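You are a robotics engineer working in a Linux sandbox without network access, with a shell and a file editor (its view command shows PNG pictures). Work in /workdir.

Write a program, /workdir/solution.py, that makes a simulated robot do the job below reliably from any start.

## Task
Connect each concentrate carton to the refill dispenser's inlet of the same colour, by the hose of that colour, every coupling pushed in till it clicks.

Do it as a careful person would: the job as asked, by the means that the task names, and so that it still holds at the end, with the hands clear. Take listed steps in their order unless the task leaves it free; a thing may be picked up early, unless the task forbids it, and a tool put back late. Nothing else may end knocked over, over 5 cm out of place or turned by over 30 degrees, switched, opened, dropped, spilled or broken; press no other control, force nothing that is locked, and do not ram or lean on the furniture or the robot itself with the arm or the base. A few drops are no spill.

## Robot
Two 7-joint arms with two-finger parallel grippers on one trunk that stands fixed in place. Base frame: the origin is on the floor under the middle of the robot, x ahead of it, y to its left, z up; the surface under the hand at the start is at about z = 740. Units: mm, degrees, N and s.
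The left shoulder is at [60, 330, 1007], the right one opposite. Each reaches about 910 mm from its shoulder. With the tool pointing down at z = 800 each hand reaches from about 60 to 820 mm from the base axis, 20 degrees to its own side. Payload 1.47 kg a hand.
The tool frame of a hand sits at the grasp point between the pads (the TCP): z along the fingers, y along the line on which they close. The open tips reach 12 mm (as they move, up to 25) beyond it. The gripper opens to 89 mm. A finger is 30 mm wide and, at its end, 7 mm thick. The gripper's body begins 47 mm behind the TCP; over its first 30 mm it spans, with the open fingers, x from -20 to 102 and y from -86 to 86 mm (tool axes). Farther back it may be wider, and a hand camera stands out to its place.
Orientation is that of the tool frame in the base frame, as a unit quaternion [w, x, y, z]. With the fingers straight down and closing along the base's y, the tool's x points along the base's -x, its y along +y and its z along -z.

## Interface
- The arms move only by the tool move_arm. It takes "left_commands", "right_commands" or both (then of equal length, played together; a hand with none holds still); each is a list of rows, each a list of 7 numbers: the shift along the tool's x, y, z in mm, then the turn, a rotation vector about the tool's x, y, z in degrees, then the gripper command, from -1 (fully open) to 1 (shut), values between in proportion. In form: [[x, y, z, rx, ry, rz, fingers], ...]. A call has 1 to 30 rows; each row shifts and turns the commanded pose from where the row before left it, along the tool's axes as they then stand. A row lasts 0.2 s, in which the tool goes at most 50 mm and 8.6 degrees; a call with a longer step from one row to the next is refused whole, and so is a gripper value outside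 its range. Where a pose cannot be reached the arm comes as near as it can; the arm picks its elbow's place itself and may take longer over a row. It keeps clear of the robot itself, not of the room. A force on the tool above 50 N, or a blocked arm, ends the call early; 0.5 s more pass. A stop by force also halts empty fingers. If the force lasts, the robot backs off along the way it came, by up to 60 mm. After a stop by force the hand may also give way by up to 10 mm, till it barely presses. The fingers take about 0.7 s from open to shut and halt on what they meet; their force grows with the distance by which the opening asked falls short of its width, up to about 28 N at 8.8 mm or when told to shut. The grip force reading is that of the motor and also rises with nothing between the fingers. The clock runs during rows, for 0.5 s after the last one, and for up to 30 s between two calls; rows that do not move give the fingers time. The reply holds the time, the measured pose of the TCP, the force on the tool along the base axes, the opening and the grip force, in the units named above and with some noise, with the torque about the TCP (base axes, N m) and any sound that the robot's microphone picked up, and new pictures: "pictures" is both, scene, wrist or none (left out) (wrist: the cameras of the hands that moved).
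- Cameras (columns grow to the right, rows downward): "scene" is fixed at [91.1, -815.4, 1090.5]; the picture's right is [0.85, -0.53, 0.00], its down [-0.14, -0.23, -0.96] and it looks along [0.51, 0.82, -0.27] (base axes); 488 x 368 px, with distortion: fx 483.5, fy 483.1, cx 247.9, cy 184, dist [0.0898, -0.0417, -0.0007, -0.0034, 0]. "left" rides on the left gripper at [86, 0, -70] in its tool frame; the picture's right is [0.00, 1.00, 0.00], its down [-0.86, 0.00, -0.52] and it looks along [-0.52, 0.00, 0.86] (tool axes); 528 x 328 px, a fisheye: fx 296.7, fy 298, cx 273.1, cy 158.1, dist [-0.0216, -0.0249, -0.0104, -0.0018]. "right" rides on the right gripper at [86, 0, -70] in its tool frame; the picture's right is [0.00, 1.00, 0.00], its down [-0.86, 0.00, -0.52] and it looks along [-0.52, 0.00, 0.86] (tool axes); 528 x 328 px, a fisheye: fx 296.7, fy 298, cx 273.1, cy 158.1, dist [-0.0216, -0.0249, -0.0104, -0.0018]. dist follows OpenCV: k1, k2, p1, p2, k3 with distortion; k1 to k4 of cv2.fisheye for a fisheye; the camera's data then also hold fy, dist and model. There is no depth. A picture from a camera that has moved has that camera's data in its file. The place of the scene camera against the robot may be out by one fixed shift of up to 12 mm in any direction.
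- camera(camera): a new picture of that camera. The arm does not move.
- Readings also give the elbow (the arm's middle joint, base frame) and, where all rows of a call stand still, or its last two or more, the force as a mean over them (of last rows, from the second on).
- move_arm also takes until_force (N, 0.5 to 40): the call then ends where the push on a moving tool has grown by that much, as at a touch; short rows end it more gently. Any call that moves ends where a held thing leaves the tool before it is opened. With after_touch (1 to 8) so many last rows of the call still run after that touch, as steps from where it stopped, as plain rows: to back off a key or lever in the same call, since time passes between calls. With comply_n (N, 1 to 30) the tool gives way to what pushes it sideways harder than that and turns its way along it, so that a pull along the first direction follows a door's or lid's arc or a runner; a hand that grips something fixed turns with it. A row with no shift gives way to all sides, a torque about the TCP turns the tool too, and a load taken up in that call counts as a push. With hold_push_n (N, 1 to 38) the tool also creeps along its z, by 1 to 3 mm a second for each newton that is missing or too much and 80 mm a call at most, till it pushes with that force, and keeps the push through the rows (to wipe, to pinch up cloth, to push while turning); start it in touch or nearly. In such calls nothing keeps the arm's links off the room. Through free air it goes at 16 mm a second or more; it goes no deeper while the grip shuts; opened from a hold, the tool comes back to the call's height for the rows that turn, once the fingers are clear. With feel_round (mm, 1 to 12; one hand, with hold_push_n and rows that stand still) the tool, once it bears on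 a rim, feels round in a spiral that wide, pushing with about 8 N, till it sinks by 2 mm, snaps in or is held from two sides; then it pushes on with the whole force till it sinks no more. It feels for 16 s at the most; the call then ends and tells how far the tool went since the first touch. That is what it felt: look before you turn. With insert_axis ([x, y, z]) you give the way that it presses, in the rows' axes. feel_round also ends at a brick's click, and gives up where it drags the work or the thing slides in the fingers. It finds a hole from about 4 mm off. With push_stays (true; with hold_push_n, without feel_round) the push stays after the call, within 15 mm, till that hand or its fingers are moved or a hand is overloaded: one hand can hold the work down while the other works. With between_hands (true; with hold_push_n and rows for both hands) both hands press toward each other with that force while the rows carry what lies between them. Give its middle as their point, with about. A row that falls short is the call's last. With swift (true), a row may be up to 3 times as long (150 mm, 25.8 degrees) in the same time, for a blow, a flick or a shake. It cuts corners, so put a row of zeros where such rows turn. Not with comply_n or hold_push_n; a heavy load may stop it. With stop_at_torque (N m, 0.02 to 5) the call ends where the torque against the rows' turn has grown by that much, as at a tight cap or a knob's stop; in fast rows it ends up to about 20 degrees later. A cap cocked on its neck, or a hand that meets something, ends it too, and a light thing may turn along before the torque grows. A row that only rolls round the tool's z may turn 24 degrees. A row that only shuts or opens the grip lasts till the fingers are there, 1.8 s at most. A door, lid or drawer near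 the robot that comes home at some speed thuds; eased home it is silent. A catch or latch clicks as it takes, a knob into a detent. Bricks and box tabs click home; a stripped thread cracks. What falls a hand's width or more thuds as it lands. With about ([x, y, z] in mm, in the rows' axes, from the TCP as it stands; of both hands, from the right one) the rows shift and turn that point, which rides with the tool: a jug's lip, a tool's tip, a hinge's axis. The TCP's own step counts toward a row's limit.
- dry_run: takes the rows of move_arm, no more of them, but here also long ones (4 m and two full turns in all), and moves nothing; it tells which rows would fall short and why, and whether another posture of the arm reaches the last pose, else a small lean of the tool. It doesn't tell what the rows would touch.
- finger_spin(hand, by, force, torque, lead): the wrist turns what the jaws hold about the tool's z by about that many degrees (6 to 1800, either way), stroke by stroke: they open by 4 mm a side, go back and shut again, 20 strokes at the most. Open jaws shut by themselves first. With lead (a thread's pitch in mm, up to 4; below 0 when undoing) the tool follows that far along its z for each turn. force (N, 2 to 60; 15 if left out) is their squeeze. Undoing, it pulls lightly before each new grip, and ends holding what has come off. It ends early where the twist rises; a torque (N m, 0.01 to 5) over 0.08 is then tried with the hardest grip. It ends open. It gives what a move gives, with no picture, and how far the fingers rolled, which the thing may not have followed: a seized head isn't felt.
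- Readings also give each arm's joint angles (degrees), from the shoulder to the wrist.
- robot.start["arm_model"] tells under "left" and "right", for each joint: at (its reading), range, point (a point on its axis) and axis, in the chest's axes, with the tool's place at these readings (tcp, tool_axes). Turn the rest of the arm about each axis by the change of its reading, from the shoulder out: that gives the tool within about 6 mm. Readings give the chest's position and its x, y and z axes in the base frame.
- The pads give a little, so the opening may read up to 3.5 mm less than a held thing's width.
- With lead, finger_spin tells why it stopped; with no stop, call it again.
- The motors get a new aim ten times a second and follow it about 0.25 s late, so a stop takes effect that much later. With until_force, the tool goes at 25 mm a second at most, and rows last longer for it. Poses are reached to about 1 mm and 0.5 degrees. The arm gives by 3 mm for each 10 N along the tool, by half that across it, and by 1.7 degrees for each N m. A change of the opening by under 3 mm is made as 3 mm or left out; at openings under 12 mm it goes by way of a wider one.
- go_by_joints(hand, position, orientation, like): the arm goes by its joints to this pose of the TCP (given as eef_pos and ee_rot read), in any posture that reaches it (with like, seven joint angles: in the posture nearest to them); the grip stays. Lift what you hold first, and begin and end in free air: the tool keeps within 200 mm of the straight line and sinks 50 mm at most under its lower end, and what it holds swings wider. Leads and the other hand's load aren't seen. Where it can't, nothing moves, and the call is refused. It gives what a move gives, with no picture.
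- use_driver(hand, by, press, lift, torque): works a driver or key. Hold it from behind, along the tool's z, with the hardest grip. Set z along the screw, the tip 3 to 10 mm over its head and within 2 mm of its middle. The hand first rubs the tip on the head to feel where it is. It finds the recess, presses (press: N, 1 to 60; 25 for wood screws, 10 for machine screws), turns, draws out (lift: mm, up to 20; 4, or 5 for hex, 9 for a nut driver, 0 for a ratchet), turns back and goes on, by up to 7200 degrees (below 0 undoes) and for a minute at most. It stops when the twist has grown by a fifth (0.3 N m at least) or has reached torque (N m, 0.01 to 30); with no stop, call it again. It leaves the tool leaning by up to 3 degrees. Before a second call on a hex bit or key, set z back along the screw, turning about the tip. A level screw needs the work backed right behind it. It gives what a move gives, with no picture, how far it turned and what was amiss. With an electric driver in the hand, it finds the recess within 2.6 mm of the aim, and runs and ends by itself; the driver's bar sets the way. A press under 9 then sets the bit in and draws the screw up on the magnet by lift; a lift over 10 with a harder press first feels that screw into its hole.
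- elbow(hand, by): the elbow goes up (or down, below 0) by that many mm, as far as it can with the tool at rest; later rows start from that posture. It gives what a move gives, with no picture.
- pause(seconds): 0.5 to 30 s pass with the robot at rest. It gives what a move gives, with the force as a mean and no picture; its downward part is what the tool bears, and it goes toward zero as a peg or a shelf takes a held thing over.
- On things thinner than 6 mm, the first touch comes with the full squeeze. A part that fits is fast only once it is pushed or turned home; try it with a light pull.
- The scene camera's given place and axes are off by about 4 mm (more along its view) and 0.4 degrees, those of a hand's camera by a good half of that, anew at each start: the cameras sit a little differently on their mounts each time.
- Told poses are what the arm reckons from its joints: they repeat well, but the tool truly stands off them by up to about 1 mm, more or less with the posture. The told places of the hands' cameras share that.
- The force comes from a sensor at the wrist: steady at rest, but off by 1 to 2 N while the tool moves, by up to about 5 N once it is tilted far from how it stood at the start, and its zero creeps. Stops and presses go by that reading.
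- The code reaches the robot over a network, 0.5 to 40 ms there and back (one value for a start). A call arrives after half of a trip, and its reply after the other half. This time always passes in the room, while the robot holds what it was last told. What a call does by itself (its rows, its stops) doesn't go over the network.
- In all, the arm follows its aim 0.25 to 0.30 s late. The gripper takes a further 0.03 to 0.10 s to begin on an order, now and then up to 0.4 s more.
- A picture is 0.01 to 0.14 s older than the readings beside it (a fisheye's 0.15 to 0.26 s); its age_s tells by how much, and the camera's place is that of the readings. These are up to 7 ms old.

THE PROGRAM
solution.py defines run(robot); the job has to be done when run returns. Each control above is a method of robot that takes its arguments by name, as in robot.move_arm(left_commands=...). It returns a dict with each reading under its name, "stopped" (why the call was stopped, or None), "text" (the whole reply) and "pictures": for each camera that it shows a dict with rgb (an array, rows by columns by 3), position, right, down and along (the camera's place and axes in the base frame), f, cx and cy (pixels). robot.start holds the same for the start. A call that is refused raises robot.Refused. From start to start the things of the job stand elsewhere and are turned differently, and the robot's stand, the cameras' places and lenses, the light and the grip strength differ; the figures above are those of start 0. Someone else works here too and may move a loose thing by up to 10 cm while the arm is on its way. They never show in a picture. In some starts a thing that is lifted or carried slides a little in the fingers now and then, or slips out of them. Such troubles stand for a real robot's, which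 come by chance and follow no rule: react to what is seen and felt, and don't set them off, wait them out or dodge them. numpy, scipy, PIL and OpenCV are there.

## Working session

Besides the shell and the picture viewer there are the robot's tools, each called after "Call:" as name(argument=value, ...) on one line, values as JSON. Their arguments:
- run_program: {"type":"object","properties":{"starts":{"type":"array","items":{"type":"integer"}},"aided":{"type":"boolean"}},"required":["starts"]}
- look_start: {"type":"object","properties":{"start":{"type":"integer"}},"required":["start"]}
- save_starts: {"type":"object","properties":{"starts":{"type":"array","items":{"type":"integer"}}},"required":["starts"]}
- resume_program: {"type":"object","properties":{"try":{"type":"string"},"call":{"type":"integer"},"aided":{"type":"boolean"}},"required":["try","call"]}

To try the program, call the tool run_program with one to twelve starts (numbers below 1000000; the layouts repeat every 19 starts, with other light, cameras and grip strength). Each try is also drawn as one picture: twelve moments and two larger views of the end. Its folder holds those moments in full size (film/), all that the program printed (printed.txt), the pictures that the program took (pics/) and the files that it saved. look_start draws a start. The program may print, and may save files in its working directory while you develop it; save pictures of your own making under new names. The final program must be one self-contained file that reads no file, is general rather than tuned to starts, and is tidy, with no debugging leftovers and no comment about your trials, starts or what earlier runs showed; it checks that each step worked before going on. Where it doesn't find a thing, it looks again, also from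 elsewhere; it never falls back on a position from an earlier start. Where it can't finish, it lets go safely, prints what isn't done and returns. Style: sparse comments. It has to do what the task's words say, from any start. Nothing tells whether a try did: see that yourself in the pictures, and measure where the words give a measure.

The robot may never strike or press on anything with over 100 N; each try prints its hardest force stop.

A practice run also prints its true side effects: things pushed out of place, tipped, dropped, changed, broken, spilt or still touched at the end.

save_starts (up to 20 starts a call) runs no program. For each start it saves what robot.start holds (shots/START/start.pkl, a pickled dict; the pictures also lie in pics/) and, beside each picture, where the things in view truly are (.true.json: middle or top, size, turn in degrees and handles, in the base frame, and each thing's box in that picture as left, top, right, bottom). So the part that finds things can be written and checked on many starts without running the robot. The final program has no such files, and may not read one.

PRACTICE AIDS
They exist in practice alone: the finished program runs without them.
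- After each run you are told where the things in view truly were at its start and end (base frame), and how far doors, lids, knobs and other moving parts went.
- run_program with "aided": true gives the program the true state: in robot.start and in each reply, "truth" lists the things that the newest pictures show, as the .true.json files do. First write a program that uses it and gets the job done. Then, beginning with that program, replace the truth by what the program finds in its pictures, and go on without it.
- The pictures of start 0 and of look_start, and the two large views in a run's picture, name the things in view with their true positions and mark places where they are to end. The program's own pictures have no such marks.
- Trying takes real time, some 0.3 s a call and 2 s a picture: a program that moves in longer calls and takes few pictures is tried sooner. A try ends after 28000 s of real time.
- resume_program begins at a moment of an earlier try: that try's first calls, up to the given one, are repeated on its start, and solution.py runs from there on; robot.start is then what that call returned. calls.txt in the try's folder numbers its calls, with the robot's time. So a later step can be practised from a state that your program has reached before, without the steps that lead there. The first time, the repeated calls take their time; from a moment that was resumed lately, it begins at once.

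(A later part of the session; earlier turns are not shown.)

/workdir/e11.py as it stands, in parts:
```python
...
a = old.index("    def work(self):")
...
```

```bash
cd /workdir; grep -n -E '^.{121,}$' src/*.py | grep -v '# dev$' | cut -c1-260; python - <<'EOF'
import ast,re
s=open('/workdir/solution.py').read();t=ast.parse(s)
names=set()
for n in ast.walk(t):
    if isinstance(n,(ast.FunctionDef,ast.ClassDef)): names.add(n.name)
    if isinstance(n,ast.Name) and isinstance(n.ctx,ast.Store): names.add(n.id)
    if isinstance(n,ast.Attribute) and isinstance(n.ctx,ast.Store): names.add(n.attr)
    if isinstance(n,ast.arg): names.add(n.arg)
print([n for n in names if len(re.findall(r'\b'+n+r'\b',s))<2])
for f in ast.walk(t):
    if isinstance(f,ast.FunctionDef):
        st={n.id for n in ast.walk(f) if isinstance(n,ast.Name) and isinstance(n.ctx,ast.Store)}|{a.arg for a in f.args.args}
        ld={n.id for n in ast.walk(f) if isinstance(n,ast.Name) and isinstance(n.ctx,ast.Load)}
        if st-ld-{'_','self'}: print(f.name,st-ld-{'_','self'})
EOF
```

```text
src/b_vision.py:105:            return np.concatenate([*misses, x[4:] * 0.5, [0.02 * (x[3] - socket.yaw), 0.5 * (x[2] - table - SOCKET_HEIGHT)]])
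src/b_vision.py:293:        gains = own + 0.45 * other - 0.3 - 0.2 * (turns / 32) ** 2 - 0.01 * np.abs(rises) - 0.001 * (tips[..., 2] - table)
src/c_plan.py:86:        cost += 15.0 * (grips[rows, end] & goal_grips == 0) + (parking & ~loose) * (np.abs(apart) - 260.0).clip(0) / 10.0
src/d_motion.py:23:    return Coupling(socket.colour, socket.centre - (BODY_HALF - 1) * socket.inward, socket.yaw, score=1.0, socket=socket)
src/d_motion.py:158:        if (position - self.position) @ tool[:, 2] > 30 and not self.feel_to((position - 26.0 * tool[:, 2], tool), limit=limit):
src/e_scene.py:62:                found.append(match_coupling(near, socket.colour, np.r_[place[:2], centre[2]], self.table, range(-60, 61, 15)))
src/e_scene.py:64:            own = all(np.linalg.norm(seen.centre - seated(other).centre) > 22 for other in self.sockets if other is not socket)
src/f_job.py:66:                own = [arm.look_from(np.array([x, y * arm.side, table + z]), tool_axes(0, tilt)) for x, y, z, tilt in stands]
src/f_job.py:118:        legs = np.array([flat(resample(end.leg, LEG_POINTS)) if end else np.full(LEG_POINTS, 900.0 + 0j) for end in ends])
src/f_job.py:119:        places = np.array([flat((ends[k] or ends[k ^ 1]).centre) if ends[k] or ends[k ^ 1] else 900.0 for k in range(count)])
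src/f_job.py:137:            hindrances=np.array([min(scene.entry(end).cost, 6.0) * 0.6 + 1.5 * max(record.misses - 1, 0) if free else 0.0
src/f_job.py:142:        strains = [max(arm.strain(posture, pose) for pose in way) + 0.03 * (posture is ELBOW_IN) for arm, posture in self.grips]
src/f_job.py:143:        for k in np.argsort(np.add(strains, [0.2 * (record.misses > 0 and grip is record.grip) for grip in self.grips])):
src/f_job.py:184:            layout.tolls[number] += 20.0 * (np.abs(np.r_[layout.sockets, layout.park_ys] - goal[1]) < (35 if spot >= 0 else 1))
src/f_job.py:198:            if not self.carry(arm, hold, end, goal, socket.yaw if socket else 0.0, min(3.0 + 1.0 * len(record.snags), 7.0)):
src/f_job.py:203:                    self.set_down(arm, hold, here + (start - here) * min(1.0, 60.0 / (np.linalg.norm(start - here) + 1)))
src/f_job.py:218:        views = [arm.look_from(position + frame @ offset, tool) for offset in ([-12, 45, 85], [-60, 0, 56], [-12, -45, 85])]
src/f_job.py:247:            socket.backed = not arm.move((goal, tool_axes(socket.yaw / 2, GRIP_TILT)), step=2.5, until_force=14) or at_rail
src/f_job.py:251:                arm.move((arm.position + swing, tool_axes(0, GRIP_TILT)), step=2.5, hold_push_n=6, insert_axis=arm.tool[0].tolist())
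src/f_job.py:276:            if not (self.measure_socket(arm, socket) or self.seek_socket(arm, socket) and self.measure_socket(arm, socket)):
src/f_job.py:333:               hold.pose(np.array([min(goal[0], front), goal[1], height]), yaw), hold.pose(np.r_[goal[:2], height], yaw)]
src/f_job.py:373:            if not arm.feel_to((np.r_[before[:2] - 3.0 * socket.inward[:2], arm.position[2]], tool), (before, tool), limit=8.0):
src/f_job.py:381:        """The hold as the camera sees it; as that can't tell back from down, a slipped nose is also touched on the disc."""
src/f_job.py:467:            if arm.draw([(start + 0.25 * pull + UP * 12, tool), (start + pull + UP * 12, tool)], min(1.6 + 0.4 * len(record.pinches), 4.0)):
['at_height']
```

```bash
cd /workdir && ls && cat final.sh && grep -n -E '^.{121,}$' src/*.py | grep -v '# dev$'
```

```text
br.py
build.sh
cache
cam.py
dev.py
e10.py
e11.py
e2.py
e3.py
e4.py
e5.py
e6.py
e7.py
e8.py
e9.py
ed.py
ex
final.sh
k2.py
kin.py
lg.py
m1.py
m2.py
m3.py
m4.py
m5.py
mont.py
pics
runs
shots
show.py
solution.py
src
st.sh
start0
sv.py
t1.py
t10.py
t11.py
t12.py
t13.py
t14.py
t15.py
t16.py
t17.py
t18.py
t19.py
t2.py
t20.py
t21.py
t22.py
t23.py
t24.py
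t25.py
t26.py
t27.py
t28.py
t29.py
t3.py
t30.py
t31.py
t32.py
t33.py
t34.py
t35.py
t36.py
t37.py
t4.py
t5.py
t6.py
t7.py
t8.py
t9.py
top.py
tr.py
v
cd /workdir && cat src/[a-z]_*.py | grep -v '# dev$' > solution.py && python3 -c "import solution"
src/b_vision.py:105:            return np.concatenate([*misses, x[4:] * 0.5, [0.02 * (x[3] - socket.yaw), 0.5 * (x[2] - table - SOCKET_HEIGHT)]])
src/b_vision.py:293:        gains = own + 0.45 * other - 0.3 - 0.2 * (turns / 32) ** 2 - 0.01 * np.abs(rises) - 0.001 * (tips[..., 2] - table)
src/c_plan.py:86:        cost += 15.0 * (grips[rows, end] & goal_grips == 0) + (parking & ~loose) * (np.abs(apart) - 260.0).clip(0) / 10.0
src/d_motion.py:23:    return Coupling(socket.colour, socket.centre - (BODY_HALF - 1) * socket.inward, socket.yaw, score=1.0, socket=socket)
src/d_motion.py:158:        if (position - self.position) @ tool[:, 2] > 30 and not self.feel_to((position - 26.0 * tool[:, 2], tool), limit=limit):
src/e_scene.py:62:                found.append(match_coupling(near, socket.colour, np.r_[place[:2], centre[2]], self.table, range(-60, 61, 15)))
src/e_scene.py:64:            own = all(np.linalg.norm(seen.centre - seated(other).centre) > 22 for other in self.sockets if other is not socket)
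src/f_job.py:66:                own = [arm.look_from(np.array([x, y * arm.side, table + z]), tool_axes(0, tilt)) for x, y, z, tilt in stands]
src/f_job.py:118:        legs = np.array([flat(resample(end.leg, LEG_POINTS)) if end else np.full(LEG_POINTS, 900.0 + 0j) for end in ends])
src/f_job.py:119:        places = np.array([flat((ends[k] or ends[k ^ 1]).centre) if ends[k] or ends[k ^ 1] else 900.0 for k in range(count)])
src/f_job.py:137:            hindrances=np.array([min(scene.entry(end).cost, 6.0) * 0.6 + 1.5 * max(record.misses - 1, 0) if free else 0.0
src/f_job.py:142:        strains = [max(arm.strain(posture, pose) for pose in way) + 0.03 * (posture is ELBOW_IN) for arm, posture in self.grips]
src/f_job.py:143:        for k in np.argsort(np.add(strains, [0.2 * (record.misses > 0 and grip is record.grip) for grip in self.grips])):
src/f_job.py:184:            layout.tolls[number] += 20.0 * (np.abs(np.r_[layout.sockets, layout.park_ys] - goal[1]) < (35 if spot >= 0 else 1))
src/f_job.py:198:            if not self.carry(arm, hold, end, goal, socket.yaw if socket else 0.0, min(3.0 + 1.0 * len(record.snags), 7.0)):
src/f_job.py:203:                    self.set_down(arm, hold, here + (start - here) * min(1.0, 60.0 / (np.linalg.norm(start - here) + 1)))
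src/f_job.py:218:        views = [arm.look_from(position + frame @ offset, tool) for offset in ([-12, 45, 85], [-60, 0, 56], [-12, -45, 85])]
src/f_job.py:247:            socket.backed = not arm.move((goal, tool_axes(socket.yaw / 2, GRIP_TILT)), step=2.5, until_force=14) or at_rail
src/f_job.py:251:                arm.move((arm.position + swing, tool_axes(0, GRIP_TILT)), step=2.5, hold_push_n=6, insert_axis=arm.tool[0].tolist())
src/f_job.py:276:            if not (self.measure_socket(arm, socket) or self.seek_socket(arm, socket) and self.measure_socket(arm, socket)):
src/f_job.py:333:               hold.pose(np.array([min(goal[0], front), goal[1], height]), yaw), hold.pose(np.r_[goal[:2], height], yaw)]
src/f_job.py:373:            if not arm.feel_to((np.r_[before[:2] - 3.0 * socket.inward[:2], arm.position[2]], tool), (before, tool), limit=8.0):
src/f_job.py:381:        """The hold as the camera sees it; as that can't tell back from down, a slipped nose is also touched on the disc."""
src/f_job.py:467:            if arm.draw([(start + 0.25 * pull + UP * 12, tool), (start + pull + UP * 12, tool)], min(1.6 + 0.4 * len(record.pinches), 4.0)):
```

```bash
cd /workdir && cat src/a_core.py src/b_vision.py
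```

```text
"""Connects each concentrate carton to the dispenser's inlet of its colour, by the hose of that colour."""
from dataclasses import dataclass
from itertools import product

import cv2
import numpy as np
from scipy import ndimage
from scipy.optimize import least_squares
from scipy.spatial.transform import Rotation

# Direction in the plane of log(R/G) and log(B/G): hue, its spread (degrees), and the usual strength.
COLOURS = {
    "pink": (27, 13, 0.85),
    "purple": (55, 13, 1.00),
    "blue": (142, 30, 0.80),
    "green": (233, 24, 1.20),
    "yellow": (275, 14, 1.45),
}
UP = np.array([0.0, 0.0, 1.0])

# A coupling, along its axis from the middle of its square body (mm).
BODY_HALF, BODY_SIDE, BODY_ROUNDING, NOSE_TIP, HOSE_RADIUS = 13.0, 18.0, 2.0, 27.0, 3.0
EDGE_PITCH = 2.0  # degrees by which the rounded edges make a level coupling look nose-up
HOSE_LENGTH = 520.0  # between the middles of its couplings
DISC_RADIUS, HOLE_RADIUS, SOCKET_HEIGHT, CARTON_DEPTH = 14.5, 4.6, 40.0, 165.0

FINGER_REACH, FINGER_THICK, FULL_OPENING = 25.0, 7.0, 89.0
# Outline of a wide-open finger in the tool frame, as the hand's camera sees it: ends of four edges.
FINGER_EDGES = np.array([
    [[14.5, 52.3, -2.0], [14.5, 52.3, 9.0]],
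    [[14.5, 51.3, 11.2], [14.5, 48.2, 11.2]],
    [[8.5, 45.2, 11.2], [-9.5, 45.2, 11.2]],
    [[-15.5, 45.6, 5.0], [-15.5, 45.6, -15.0]],
])


def heading(yaw):
    return np.array([np.cos(np.radians(yaw)), np.sin(np.radians(yaw)), 0.0])


def unit(vectors):
    return vectors / (np.linalg.norm(vectors, axis=-1, keepdims=True) + 1e-12)


def wrap(angle):
    return (angle + 180.0) % 360.0 - 180.0


def axes(yaw, pitch=0.0, roll=0.0):
    """Columns: ahead, left, up. A positive pitch raises the front."""
    return Rotation.from_euler("xyz", [roll, -pitch, yaw], degrees=True).as_matrix()


def tool_axes(yaw=0.0, tilt=0.0):
    """Fingers down and the camera behind them; a positive tilt sets the tips ahead of the wrist."""
    return axes(yaw, tilt) * [-1.0, 1.0, -1.0]


def sample(image, uv):
    flat = np.clip(uv, -1e4, 1e4).astype("f4").reshape(-1, 2)
    padded = np.resize(flat, (-(-len(flat) // 256), 256, 2))
    values = cv2.remap(image, padded, None, cv2.INTER_LINEAR, borderMode=cv2.BORDER_REPLICATE)
    return values.reshape(-1, *image.shape[2:])[:len(flat)].reshape(np.shape(uv)[:-1] + image.shape[2:])


class View:
    """A hand camera's picture with its pose and a soft mask for each hose colour."""

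    def __init__(self, picture, tcp, tool, width, mount, richness):
        self.picture, self.tcp, self.tool = picture, tcp, tool
        self.rgb = np.asarray(picture["rgb"], np.float32)
        self.focal = np.array([picture["f"], picture["fy"]], float)
        self.centre = np.array([picture["cx"], picture["cy"]], float)
        self.dist = np.array(picture["dist"], float)
        u, _, vt = np.linalg.svd(np.array([picture["right"], picture["down"], picture["along"]], float))
        self.told = u @ vt
        self.set_mount(mount)
        self.light = np.log(self.rgb.mean(axis=2) + 6.0)
        self.clear = self._clear(width)
        self.chroma = self._chroma()
        self.set_richness(richness)

    def set_mount(self, mount):
        self.origin = np.asarray(self.picture["position"], float) + mount[:3] @ self.told
        self.axes = Rotation.from_rotvec(mount[3:], degrees=True).as_matrix() @ self.told

    def _chroma(self):
        """Log colour ratios against the light's own cast."""
        smooth = cv2.GaussianBlur(self.rgb, (0, 0), 0.6)
        level = cv2.GaussianBlur(self.rgb.max(axis=2), (0, 0), 2.0)
        dim = np.clip((40.0 - level) / 25.0, 0, 1)[..., None]
        smooth = smooth * (1 - dim) + cv2.GaussianBlur(self.rgb, (0, 0), 1.3) * dim
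        logs = np.log(smooth + 2.5)
        chroma = logs[..., [0, 2]] - logs[..., [1]]
        grey = (smooth.min(axis=2) > 18) & (smooth.max(axis=2) < 245) & (np.linalg.norm(chroma, axis=2) < 0.35)
        if grey.sum() > 500:
            chroma -= np.median(chroma[grey], axis=0)
        coarse = np.where(np.linalg.norm(chroma, axis=2, keepdims=True) < 0.25, chroma, 0.0)[::4, ::4]
        cast = [cv2.medianBlur(np.uint8(128.5 + 400 * coarse[..., k]), 25) for k in (0, 1)]
        return chroma - (cv2.resize(np.dstack(cast), chroma.shape[1::-1]) - np.float32(128)) / 400

    def set_richness(self, richness):
        hue = np.degrees(np.arctan2(self.chroma[..., 1], self.chroma[..., 0]))
        # Glare adds white, so a bright pixel needs less colour to count.
        darkest = cv2.GaussianBlur(self.rgb.min(axis=2), (0, 0), 0.8)
        glare = np.clip(2.6 * darkest / np.percentile(darkest, 80), 1.0, 2.8)
        strength = np.linalg.norm(self.chroma, axis=2) * glare
        self.tints = {}
        for (name, (middle, spread, usual)), rich in zip(COLOURS.items(), richness):
            likeness = np.clip((spread - np.abs(wrap(hue - middle))) / 5.0 + 0.5, 0, 1)
            self.tints[name] = (likeness * strength / (usual * rich)).astype("f4")
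        self.masks = {name: np.clip((tint - 0.3) / 0.4, 0, 1) for name, tint in self.tints.items()}
        self.coloured = np.max(list(self.masks.values()), axis=0)

    def _clear(self, width):
        """One where the picture shows the room, zero on the fingers and at the rim."""
        rows, cols = np.indices(self.light.shape)
        clear = (np.hypot(cols - self.centre[0], rows - self.centre[1]) < 0.93 * self.focal[0]).astype("f4")
        clear[[0, -1]] = clear[:, [0, -1]] = 0
        reach = FINGER_REACH - 12.0 * (width / FULL_OPENING) ** 3
        for side in (-1, 1):
            for low, high in (((-17, 0, -30), (17, 10, reach + 1)), ((-20, 2, -47), (22, 40, reach - 30))):
                box = np.stack(np.meshgrid(*np.linspace(low, high, 3).T), axis=-1).reshape(-1, 3)
                corners = self.tcp + ((box + [0, width / 2, 0]) * [1, side, 1]) @ self.tool.T
                cv2.fillConvexPoly(clear, cv2.convexHull(np.round(self.project(corners)).astype(np.int32)), 0.0)
        return clear

    def _bend(self, angle):
        a = angle * angle
        return 1 + a * (self.dist[0] + a * (self.dist[1] + a * (self.dist[2] + a * self.dist[3])))

    def project(self, points):
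        q = (np.asarray(points, float) - self.origin) @ self.axes.T
        radius = np.hypot(q[..., 0], q[..., 1]) + 1e-9
        angle = np.arctan2(radius, q[..., 2])
        bent = angle * self._bend(np.minimum(angle, 1.15))
        return q[..., :2] * (bent / radius)[..., None] * self.focal + self.centre

    def scale(self, point):
        """Pixels for each millimetre at a point."""
        return self.focal[0] / np.linalg.norm(point - self.origin)

    def ray(self, uv):
        d = (np.asarray(uv, float) - self.centre) / self.focal
        bent = np.linalg.norm(d, axis=-1) + 1e-9
        angle = bent
        for _ in range(8):
            angle = bent / self._bend(np.minimum(angle, 1.15))
        return np.concatenate([d * (np.sin(angle) / bent)[..., None], np.cos(angle)[..., None]], axis=-1) @ self.axes

    def at_height(self, uv, z):
        ray = self.ray(uv)
        return self.origin + ray * ((z - self.origin[2]) / np.minimum(ray[..., 2], -1e-3))[..., None]


def find_edges(image, uv, normals, reach):
    """How far along each normal the image rises most steeply, and by how much per pixel."""
    steps = np.arange(-reach - 1, reach + 1.01, 0.25)
    profile = sample(image, uv[:, None] + steps[:, None] * normals[:, None])
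    slope = ndimage.gaussian_filter1d(profile, 2.5, axis=1, order=1, mode="nearest") * 4
    peak = slope[:, 4:-4].argmax(axis=1) + 4
    rows = np.arange(len(uv))
    before, top, after = slope[rows, peak - 1], slope[rows, peak], slope[rows, peak + 1]
    fine = np.clip(0.5 * (before - after) / np.minimum(before - 2 * top + after, -1e-9), -1, 1)
    return steps[peak] + 0.25 * fine, top


def measure_richness(views):
    """How strongly this camera shows each hose colour."""
    levels = []
    for name in COLOURS:
        tints = np.concatenate([view.tints[name][view.masks[name] > 0] for view in views])
        levels.append(np.percentile(tints, 75) if len(tints) > 400 else 1.0)
    return np.clip(np.array(levels) / np.median(levels), 0.8, 1.1) * np.clip(np.median(levels), 0.5, 1.3)


def calibrate_mount(views):
    """The camera's true seat on the hand, from the wide-open fingers in its pictures."""
    view = views[0]
    along = np.linspace(0, 1, 8)[:, None, None]
    half = (FINGER_EDGES[:, 0] * (1 - along) + FINGER_EDGES[:, 1] * along).reshape(-1, 3)
    ahead = np.tile(FINGER_EDGES[:, 1] - FINGER_EDGES[:, 0], (8, 1))
    outline = np.vstack([half, half * [1, -1, 1]])
    tangent = np.vstack([ahead, ahead * [1, -1, 1]])
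    in_camera = np.mean([(v.tcp + outline @ v.tool.T - v.picture["position"]) @ v.told.T for v in views], axis=0)
    points = view.picture["position"] + in_camera @ view.told

    def pixels(mount):
        view.set_mount(mount)
        return view.project(points)

    uv = pixels(np.zeros(6))
    run = view.project(points + 0.05 * tangent @ view.tool.T) - uv
    normals = np.stack([run[:, 1], -run[:, 0]], axis=1) / np.linalg.norm(run, axis=1, keepdims=True)
    normals[:len(half)] *= -1
    image = np.mean([v.rgb.mean(axis=2) for v in views], axis=0)
    light = cv2.GaussianBlur(np.log(image + 10), (0, 0), 0.8)
    grid, steps, trials = np.mgrid[-9:9.1:0.4, -9:9.1:0.4].reshape(2, -1).T, np.eye(6), []
    for depth in range(-14, 15):
        uv = pixels(depth * steps[2])
        spots = uv + np.tensordot(grid, [pixels(depth * steps[2] + step) - uv for step in steps[:2]], 1)
        rise = np.minimum(sample(light, spots + 1.5 * normals) - sample(light, spots - 1.5 * normals), 0.5).mean(axis=1)
        trials.append((rise.max(), *grid[rise.argmax()], depth))
    fit = np.r_[max(trials)[1:], np.zeros(4)]
    for reach in (3.0, 2.0):
        uv = pixels(fit[:6])
        shift, slope = find_edges(image, uv, normals, reach)
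        weight = np.clip(slope / 8.0, 0, 1)

        def errors(x):
            miss = ((pixels(x[:6]) - uv) * normals).sum(axis=1) + x[6] - shift
            return np.r_[miss * weight, x[3:6] * 4.0, x[6]]

        fit = least_squares(errors, fit, loss="soft_l1", f_scale=0.3).x
    return fit[:6]


@dataclass(eq=False)
class Socket:
    colour: str
    centre: np.ndarray
    yaw: float = 0.0  # of the way in
    score: float = 0.0
    backed: bool = False
    shoves: int = 0
    filled: bool = False

    @property
    def inward(self):
        return heading(self.yaw)


@dataclass(eq=False)
class Coupling:
    colour: str
    centre: np.ndarray
    yaw: float
    pitch: float = 0.0
    roll: float = 0.0
    score: float = 0.0
    socket: Socket = None
    leg: np.ndarray = None

    @property
    def axes(self):
        return axes(self.yaw, self.pitch, self.roll)

    def at(self, along):
        return self.centre + along * self.axes[:, 0]


def ring(radius, count):
    angles = np.arange(count) * 2 * np.pi / count
    return radius * np.stack([np.zeros(count), np.cos(angles), np.sin(angles)], axis=1)


def socket_scores(views, centres, yaw=0.0):
    """For each colour, how much these places look like an upright disc with a dark hole."""
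    total, seen = {name: 0.0 for name in COLOURS}, 0.0
    shape = np.vstack([ring(10.0, 8), ring(18.5, 8), np.zeros((1, 3))]) @ axes(yaw).T
    for view in views:
        uv = view.project(centres[:, None] + shape)
        weight = sample(view.clear, uv).min(axis=1) * (view.origin[2] - centres[:, 2] < 1.5 * np.abs(
            (centres - view.origin) @ heading(yaw)))
        light, chroma = sample(view.light, uv), sample(view.chroma, uv)
        hole = np.clip((np.sort(light[:, :8], axis=1)[:, 2] - light[:, 16]) / 0.3, 0, 1)
        rim = np.linalg.norm(chroma[:, :8] - chroma[:, 8:16], axis=2) + np.abs(light[:, :8] - light[:, 8:16])
        rim = np.clip(rim / 0.35, 0, 1).mean(axis=1)
        for name in COLOURS:
            disc = sample(view.masks[name], uv[:, :8]).mean(axis=1)
            total[name] = total[name] + weight * disc * rim * (0.2 + 0.8 * hole)
        seen = seen + weight
    return {name: score / np.maximum(seen, 1.5) for name, score in total.items()}


def find_sockets(views, table, low, high, yaw=0.0):
    """The two likeliest sockets of each colour between two corners (x, y)."""
    grid = np.mgrid[low[0]:high[0]:3.0, low[1]:high[1]:3.0, 0:1].reshape(3, -1).T + UP * (table + SOCKET_HEIGHT)
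    tinted = np.zeros(len(grid), bool)
    for view in views:
        tinted |= sample(cv2.dilate(view.coloured, np.ones((5, 5))), view.project(grid)) > 0.5
    grid, sockets = grid[tinted], []
    if len(grid):
        for name, scores in socket_scores(views, grid, yaw).items():
            for _ in range(2):
                best = scores.argmax()
                sockets.append(Socket(name, grid[best], yaw, scores[best]))
                scores = np.where(np.abs(grid[:, 1] - grid[best, 1]) < 45, 0.0, scores)
    return [socket for socket in sockets if socket.score > 0.35]


def fit_socket(views, socket, table):
    """Refines a socket's place and turn from the edges of its disc and hole in near views."""
    offsets = np.mgrid[-14:14.1:2, -10:10.1:2, -6:6.1:2].reshape(3, -1).T
    scores = socket_scores(views, socket.centre + offsets, socket.yaw)[socket.colour]
    if scores.max() < 0.3:
        return None
    fit = np.r_[socket.centre + np.average(offsets, axis=0, weights=(scores / scores.max()) ** 12), socket.yaw, 0, 0]
    spokes = ring(1.0, 28)
    for reach in (3.5, 2.0, 1.2):
        marks, turned = [], spokes @ axes(fit[3]).T
        for view in views:
            logs = np.log(view.rgb + 8.0)
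            paint = np.median(sample(logs, view.project(fit[:3] + 10.0 * turned)), axis=0)
            ground = np.median(sample(logs, view.project(fit[:3] + 19.0 * turned)), axis=0)
            outward = logs @ ((ground - paint) / np.sum((ground - paint) ** 2)).astype("f4")
            for kind, (radius, image) in enumerate(((DISC_RADIUS, outward), (HOLE_RADIUS, view.light))):
                uv = view.project(fit[:3] + radius * turned)
                run = np.roll(uv, 1, axis=0) - np.roll(uv, -1, axis=0)
                normals = unit(run[:, ::-1] * [1, -1])
                normals *= np.sign(np.sum(normals * (uv - uv.mean(axis=0))))
                shift, slope = find_edges(image, uv, normals, max(2.0, reach * view.scale(fit[:3])))
                weight = np.clip(slope / 0.12, 0, 1) * sample(view.clear, uv)
                marks.append((view, kind, radius, uv + shift[:, None] * normals, normals, weight))

        def errors(x):
            turned = spokes @ axes(x[3]).T
            misses = [(((view.project(x[:3] + radius * turned) - found) * normals).sum(axis=1) + x[4 + kind]) * weight
                      for view, kind, radius, found, normals, weight in marks]
            return np.concatenate([*misses, x[4:] * 0.5, [0.02 * (x[3] - socket.yaw), 0.5 * (x[2] - table - SOCKET_HEIGHT)]])

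        fit = least_squares(errors, fit, loss="cauchy", f_scale=0.5).x
    score = socket_scores(views, fit[None, :3], fit[3])[socket.colour][0]
    return Socket(socket.colour, fit[:3], fit[3], score) if score > 0.55 else None


def outline(eye):
    """Points on a coupling's coloured silhouette and their outward normals, in its own frame, seen from eye."""
    half = np.array([BODY_HALF, BODY_SIDE / 2, BODY_SIDE / 2])
    core = half - BODY_ROUNDING
    points, runs, outs = [], [], []
    for k, i, j in ((0, 1, 2), (1, 2, 0), (2, 0, 1)):
        for a, b in ((1, 1), (1, -1), (-1, 1), (-1, -1)):
            if (a * eye[i] > core[i]) != (b * eye[j] > core[j]):
                for place in np.linspace(-0.9, 0.9, 7 if k == 0 else 5):
                    point = np.zeros(3)
                    point[[k, i, j]] = place, a, b
                    points.append(point * core)
                    runs.append(np.eye(3)[k])
                    outs.append(point * (1 - np.eye(3)[k]))
    points, runs, outs = np.array(points), np.array(runs), np.array(outs)
    normals = unit(np.cross(runs, points - eye))
    normals *= np.sign((normals * outs).sum(axis=1))[:, None]
    points = points + BODY_ROUNDING * normals

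    stations = np.array([-15.0, -17.5, -20.0, -25.0, -29.0, -33.0])
    radii = np.array([5.3, 5.0, 4.7, HOSE_RADIUS, HOSE_RADIUS, HOSE_RADIUS])
    beads, sizes = np.outer(stations, [1, 0, 0]), radii + 1.2
    if eye[0] > 0:
        beads, sizes = np.vstack([beads, np.outer([15, 19, 23, 26], [1, 0, 0])]), np.r_[sizes, [5.5] * 4]
    gaps = np.linalg.norm(np.cross(unit(points - eye)[:, None], beads - eye), axis=2)
    bare = (gaps > sizes).all(axis=1)

    side = unit(np.cross([1.0, 0.0, 0.0], eye))
    sides = np.repeat([side, -side], len(stations), axis=0)
    tail = np.tile(beads[:len(stations)], (2, 1)) + sides * np.tile(radii, 2)[:, None]
    bounds = (np.array([-half - 1, half + 1])[:, None] - eye) / (tail - eye + 1e-9)
    free = bounds.min(axis=0).max(axis=1) > bounds.max(axis=0).min(axis=1)
    return np.vstack([points[bare], tail[free]]), np.vstack([normals[bare], sides[free]])


CORE_POINTS = np.array([[x, y, 0.0] for x in (-9, -3, 3, 9) for y in (-5, 0, 5)])
TAIL_POINTS = np.outer([-17.0, -21.0, -26.0, -31.0, -36.0], [1, 0, 0])


def coupling_scores(views, coupling, offsets, margin=2.0):
    """How well a coupling, moved by each offset, matches its colour's masks; up to 1."""
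    turn, total, seen = coupling.axes, 0.0, 0.0
    for view in views:
        rim, normals = outline((view.origin - coupling.centre) @ turn)
        apart = max(margin, 2.0 / view.scale(coupling.centre)) * normals
        local = np.vstack([rim - apart, rim + apart, CORE_POINTS, TAIL_POINTS, [[NOSE_TIP, 0, 0]]])
        uv = view.project(coupling.centre + local @ turn.T)
        weight = (sample(view.clear, uv) > 0.99).mean() ** 6
        shifts = view.project(coupling.centre + offsets) - view.project(coupling.centre)
        own = sample(view.masks[coupling.colour], uv + shifts[:, None])
        other = sample(view.coloured, uv + shifts[:, None]) - own
        count = len(rim)
        inside, outside = own[:, :count] + 0.5 * other[:, :count], own[:, count:2 * count]
        filled = (own + 0.6 * other)[:, 2 * count:]
        core, tail, nose = filled[:, :len(CORE_POINTS)], filled[:, len(CORE_POINTS):-1], own[:, -1]
        solid = core.mean(axis=1) * np.clip(2.5 * own[:, 2 * count:2 * count + len(CORE_POINTS)].mean(axis=1), 0, 1)
        match = (inside - outside).mean(axis=1) * solid * (0.6 + 0.4 * tail.mean(axis=1)) * (1 - 0.15 * nose)
        total, seen = total + weight * match, seen + weight
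    return total / max(seen, 0.9)


def fit_coupling(views, coupling, table, reaches=(3.5, 2.0, 1.5)):
    """Refines a coupling's pose from the edges of its colour in the views."""
    fit = np.r_[coupling.centre, coupling.yaw, coupling.pitch, coupling.roll, 0.0]
    for reach in reaches:
        turn, marks = axes(*fit[3:6]), []
        for view in views:
            rim, normals = outline((view.origin - fit[:3]) @ turn)
            uv = view.project(fit[:3] + rim @ turn.T)
            normals = unit(view.project(fit[:3] + (rim + 0.1 * normals) @ turn.T) - uv)
            tint = np.minimum(view.tints[coupling.colour], 1.0)
            shift, slope = find_edges(-tint, uv, normals, max(2.0, reach * view.scale(fit[:3])))
            found = uv + shift[:, None] * normals
            beyond = sample(view.coloured, found + 3 * normals)
            weight = np.clip(slope / 0.12 - 0.2, 0, 1) * sample(view.clear, found + 2 * normals) * (1 - 0.6 * beyond)
            marks.append((view, rim, found, normals, weight))

        def errors(x):
            turn = axes(*x[3:6])
            misses = [(((view.project(x[:3] + rim @ turn.T) - found) * normals).sum(axis=1) + x[6]) * weight
                      for view, rim, found, normals, weight in marks]
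            rise = x[2] - table - BODY_SIDE / 2
            return np.concatenate([*misses, [0.04 * rise, 0.5 * min(rise + 2, 0), 0.06 * x[4], 0.06 * x[5], x[6]]])

        fit = least_squares(errors, fit, loss="cauchy", f_scale=0.8, x_scale=[1, 1, 1, 3, 3, 3, 0.3], max_nfev=15).x
    result = Coupling(coupling.colour, fit[:3], wrap(fit[3]), fit[4], fit[5])
    result.score = coupling_scores(views, result, np.zeros((1, 3)))[0]
    return result


def lay_on_table(coupling, views, table):
    """Blur makes a coupling look higher and more nose-up than it is; a low one lies flat or on its front edge."""
    rise = coupling.centre[2] - table - BODY_SIDE / 2
    dip = 1.5 + 0.8 * (rise - coupling.pitch)
    dip *= dip > 2.7
    hover = rise - BODY_HALF * np.sin(np.radians(dip))
    if hover < 3.2 and coupling.pitch < 9:
        sight = np.mean([view.origin for view in views], axis=0) - coupling.centre
        coupling.centre, coupling.pitch = coupling.centre - sight * hover / sight[2], -dip
    else:
        coupling.pitch -= EDGE_PITCH


def match_coupling(views, colour, place, table, yaws=range(0, 360, 15), span=9.0):
    """The coupling of this colour that fits best near a place."""
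    offsets = np.mgrid[-span:span + 0.1:span / 4, -span:span + 0.1:span / 4, -3:7:3.0].reshape(3, -1).T
    trials = []
    for yaw in yaws:
        scores = coupling_scores(views, Coupling(colour, place, yaw), offsets, 3.0)
        trials.append(Coupling(colour, place + offsets[scores.argmax()], yaw, score=scores.max()))
    first = max(trials, key=lambda trial: trial.score)
    if first.score < 0.2:
        return first
    rivals = [t for t in trials if abs(wrap(t.yaw - first.yaw)) > 40 and t.score > 0.75 * first.score]
    starts = [first] + sorted(rivals, key=lambda trial: -trial.score)[:2]
    return max((fit_coupling(views, start, table) for start in starts), key=lambda fit: fit.score)


def thick_places(views, colour, table, low, high):
    """Places between two corners where all views show something of this colour that is thicker than a hose."""
    pitch = 3.0
    plane = np.moveaxis(np.mgrid[low[0]:high[0]:pitch, low[1]:high[1]:pitch, 0:1][..., 0], 0, -1)
    best, height = np.zeros(plane.shape[:2], "f4"), np.zeros(plane.shape[:2])
    for rise in (9.0, 17.0, 27.0, 38.0):
        total, seen = 0.0, 0.0
        for view in views:
            uv = view.project(plane + UP * (table + rise))
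            weight = sample(view.clear, uv)
            total, seen = total + weight * sample(view.masks[colour], uv), seen + weight
        filled = cv2.GaussianBlur(((total / np.maximum(seen, 1)) ** 2).astype("f4"), (0, 0), 5.5 / pitch)
        filled *= 1 - 0.003 * rise
        best, height = np.maximum(best, filled), np.where(filled > best, rise, height)
    peaks = np.argwhere((best > 0.3) & (best == cv2.dilate(best, np.ones((5, 5)))))
    peaks = sorted(peaks, key=lambda peak: -best[tuple(peak)])
    return [plane[tuple(peak)] + UP * (table + height[tuple(peak)]) for peak in peaks]


def nearest_views(views, place, count=4):
    shown = [view for view in views if sample(view.clear, view.project(place + ring(20.0, 4))).min() > 0.99]
    return sorted(shown, key=lambda view: np.linalg.norm(view.origin - place))[:count]


def find_couplings(views, colour, table, low, high, is_free):
    """Couplings of one colour between two corners (x, y), the clearest first."""
    found = []
    for place in list(filter(is_free, thick_places(views, colour, table, low, high)))[:6]:
        near = nearest_views(views, place)
        if near:
            found.append(match_coupling(near, colour, place, table))
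    kept = []
    for coupling in sorted(found, key=lambda c: -c.score):
        if coupling.score > 0.3 and is_free(coupling.centre):
            if all(np.linalg.norm(coupling.centre - other.centre) > 15 for other in kept):
                kept.append(coupling)
    return kept


def hose_evidence(views, colour, points):
    """Along a hose's middle every view shows its colour, or that of a hose lying on it."""
    own, other, seen = 0.0, 0.0, 0.0
    for view in views:
        uv = view.project(points)
        weight = sample(view.clear, uv) * (300.0 / np.linalg.norm(points - view.origin, axis=-1)) ** 3
        mask = sample(view.masks[colour], uv)
        own, other, seen = own + weight * mask, other + weight * (sample(view.coloured, uv) - mask), seen + weight
    return own / np.maximum(seen, 0.2), other / np.maximum(seen, 0.2)


def trace_hose(views, coupling, table, length):
    """The middle line of a hose from a coupling's nose on, as far as it is seen."""
    step, beam = 10.0, 40
    turns, rises = np.mgrid[-32:33:8.0, -6:6.1:2.0].reshape(2, -1)
    paths = np.array([[coupling.at(along) for along in (20.0, 10.0, 0.0, -10.0, -20.0)]])
    yaws, scores, best = np.array([coupling.yaw + 180.0]), np.zeros(1), (0.0, paths[0])
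    views = sorted(views, key=lambda view: np.linalg.norm(view.origin - coupling.at(-150.0)))[:5]
    for _ in range(int(length / step) - 1):
        ahead = np.radians(yaws[:, None] + turns)
        moves = np.stack([step * np.cos(ahead), step * np.sin(ahead), rises + 0 * ahead], axis=-1)
        tips = paths[:, -1, None] + moves
        tips[..., 2] = np.maximum(tips[..., 2], table + HOSE_RADIUS)
        own, other = hose_evidence(views, coupling.colour, tips)
        gains = own + 0.45 * other - 0.3 - 0.2 * (turns / 32) ** 2 - 0.01 * np.abs(rises) - 0.001 * (tips[..., 2] - table)
        totals = (scores[:, None] + gains).ravel()
        order = np.argsort(-totals)[:20 * beam]
        cells = np.round(tips.reshape(-1, 3)[order] / [2.0, 2.0, 3.0])
        kept = order[np.sort(np.unique(cells, axis=0, return_index=True)[1])[:beam]]
        paths = np.concatenate([paths[kept // len(turns)], tips.reshape(-1, 1, 3)[kept]], axis=1)
        yaws, scores = np.degrees(ahead).ravel()[kept], totals[kept]
        if scores[0] > best[0]:
            best = scores[0], paths[0]
    return best[1]


def find_ends(views, colour, table, area, known, is_free):
    """Adds the free ends of a hose to the known ones; a faint or missing end is sought by following the hose."""
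    found = find_couplings(views, colour, table, *area, is_free) if len(known) < 2 else []
    ends = (known + found)[:2]
    if len(known) < 2 and ends and (len(ends) < 2 or ends[1].score < 0.6):
        line = trace_hose(views, ends[0], table, HOSE_LENGTH)
        if len(line) * 10.0 > HOSE_LENGTH - 40:
            run = line[-2] - line[-6]
            yaws = np.degrees(np.arctan2(run[1], run[0])) + np.arange(-45, 46, 15)
            for place in line[-1:-6:-2]:
                near = nearest_views(views, place)
                if near:
                    found.append(match_coupling(near, colour, place + UP * 3, table, yaws))
        rivals = [end for end in found
                  if np.linalg.norm(end.centre - ends[0].centre) > 15 and (end.score > 0.75 or is_free(end.centre))]
        merits = [end.score + 0.2 * (np.linalg.norm(end.centre - line[-2]) < 35) for end in rivals]
        ends[1:] = [rivals[np.argmax(merits)]] if rivals and max(merits) > 0.4 else []
    for end in ends:
        end.leg = trace_hose(views, end, table, HOSE_LENGTH / 2)
    return ends


def resample(line, count):
    lengths = np.r_[0.0, np.cumsum(np.linalg.norm(np.diff(line, axis=0), axis=1))]
    return np.stack([np.interp(np.linspace(0, lengths[-1], count), lengths, column) for column in line.T], axis=1)


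def lies_over(views, *ends):
    """Where the legs of two ends meet: whether the first is on top anywhere, and whether the second is."""
    lines = [resample(end.leg, 5 * len(end.leg)) for end in ends]
    gaps = np.linalg.norm(lines[0][:, None, :2] - lines[1][:, :2], axis=2)
    meetings, count = ndimage.label(gaps < 7.0, np.ones((3, 3)))
    verdicts = [False, False]
    for label in range(1, count + 1):
        if gaps[meetings == label].min() < 4.0:
            parts = [line[np.unique(rows)] for line, rows in zip(lines, np.nonzero(meetings == label))]
            hidden = [np.sort(hose_evidence(views, end.colour, part)[1])[-3:].mean() for end, part in zip(ends, parts)]
            lead = hidden[1] - hidden[0] + (parts[0][:, 2].mean() - parts[1][:, 2].mean()) / 15.0
            verdicts[int(lead < 0)] = True
    return verdicts


def slip_in_hand(view, coupling):
    """How far a held coupling sits above its expected pose and how far its nose is raised, from its cross edges."""
    across, arc = np.array([-6.5, -5.0, -3.5, 3.5, 5.0, 6.5]), np.radians([-50, -30, -10, 10, 30, 50])
    edges = np.array([[[12.4, y, 8.4] for y in across], [[-12.4, y, 8.4] for y in across],
                      [[-12.4, y, -8.4] for y in 7.0 * np.tanh(across / 3)],
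                      [[-13.0, 5.5 * np.sin(angle), 5.5 * np.cos(angle)] for angle in arc]])
    trials = np.mgrid[-9:9.1:0.25, -24:24.1:1.0].reshape(2, -1).T
    turns = Rotation.from_euler("y", -trials[:, 1:], degrees=True).as_matrix()
    local = np.einsum("nij,ekj->neki", turns, edges) + trials[:, 0, None, None, None] * UP
    slope = np.gradient(cv2.GaussianBlur(np.log(view.rgb + 8), (0, 0), 1.0), axis=0)
    found = sample(slope, view.project(coupling.centre + local @ coupling.axes.T)).mean(axis=2)
    scores = np.sqrt(np.minimum(np.linalg.norm(found, axis=-1), 0.4)).sum(axis=1)
    return trials[np.argmax(scores - (trials[:, 0] / 12) ** 2 - (trials[:, 1] / 30) ** 2)] - [0.0, EDGE_PITCH]
```

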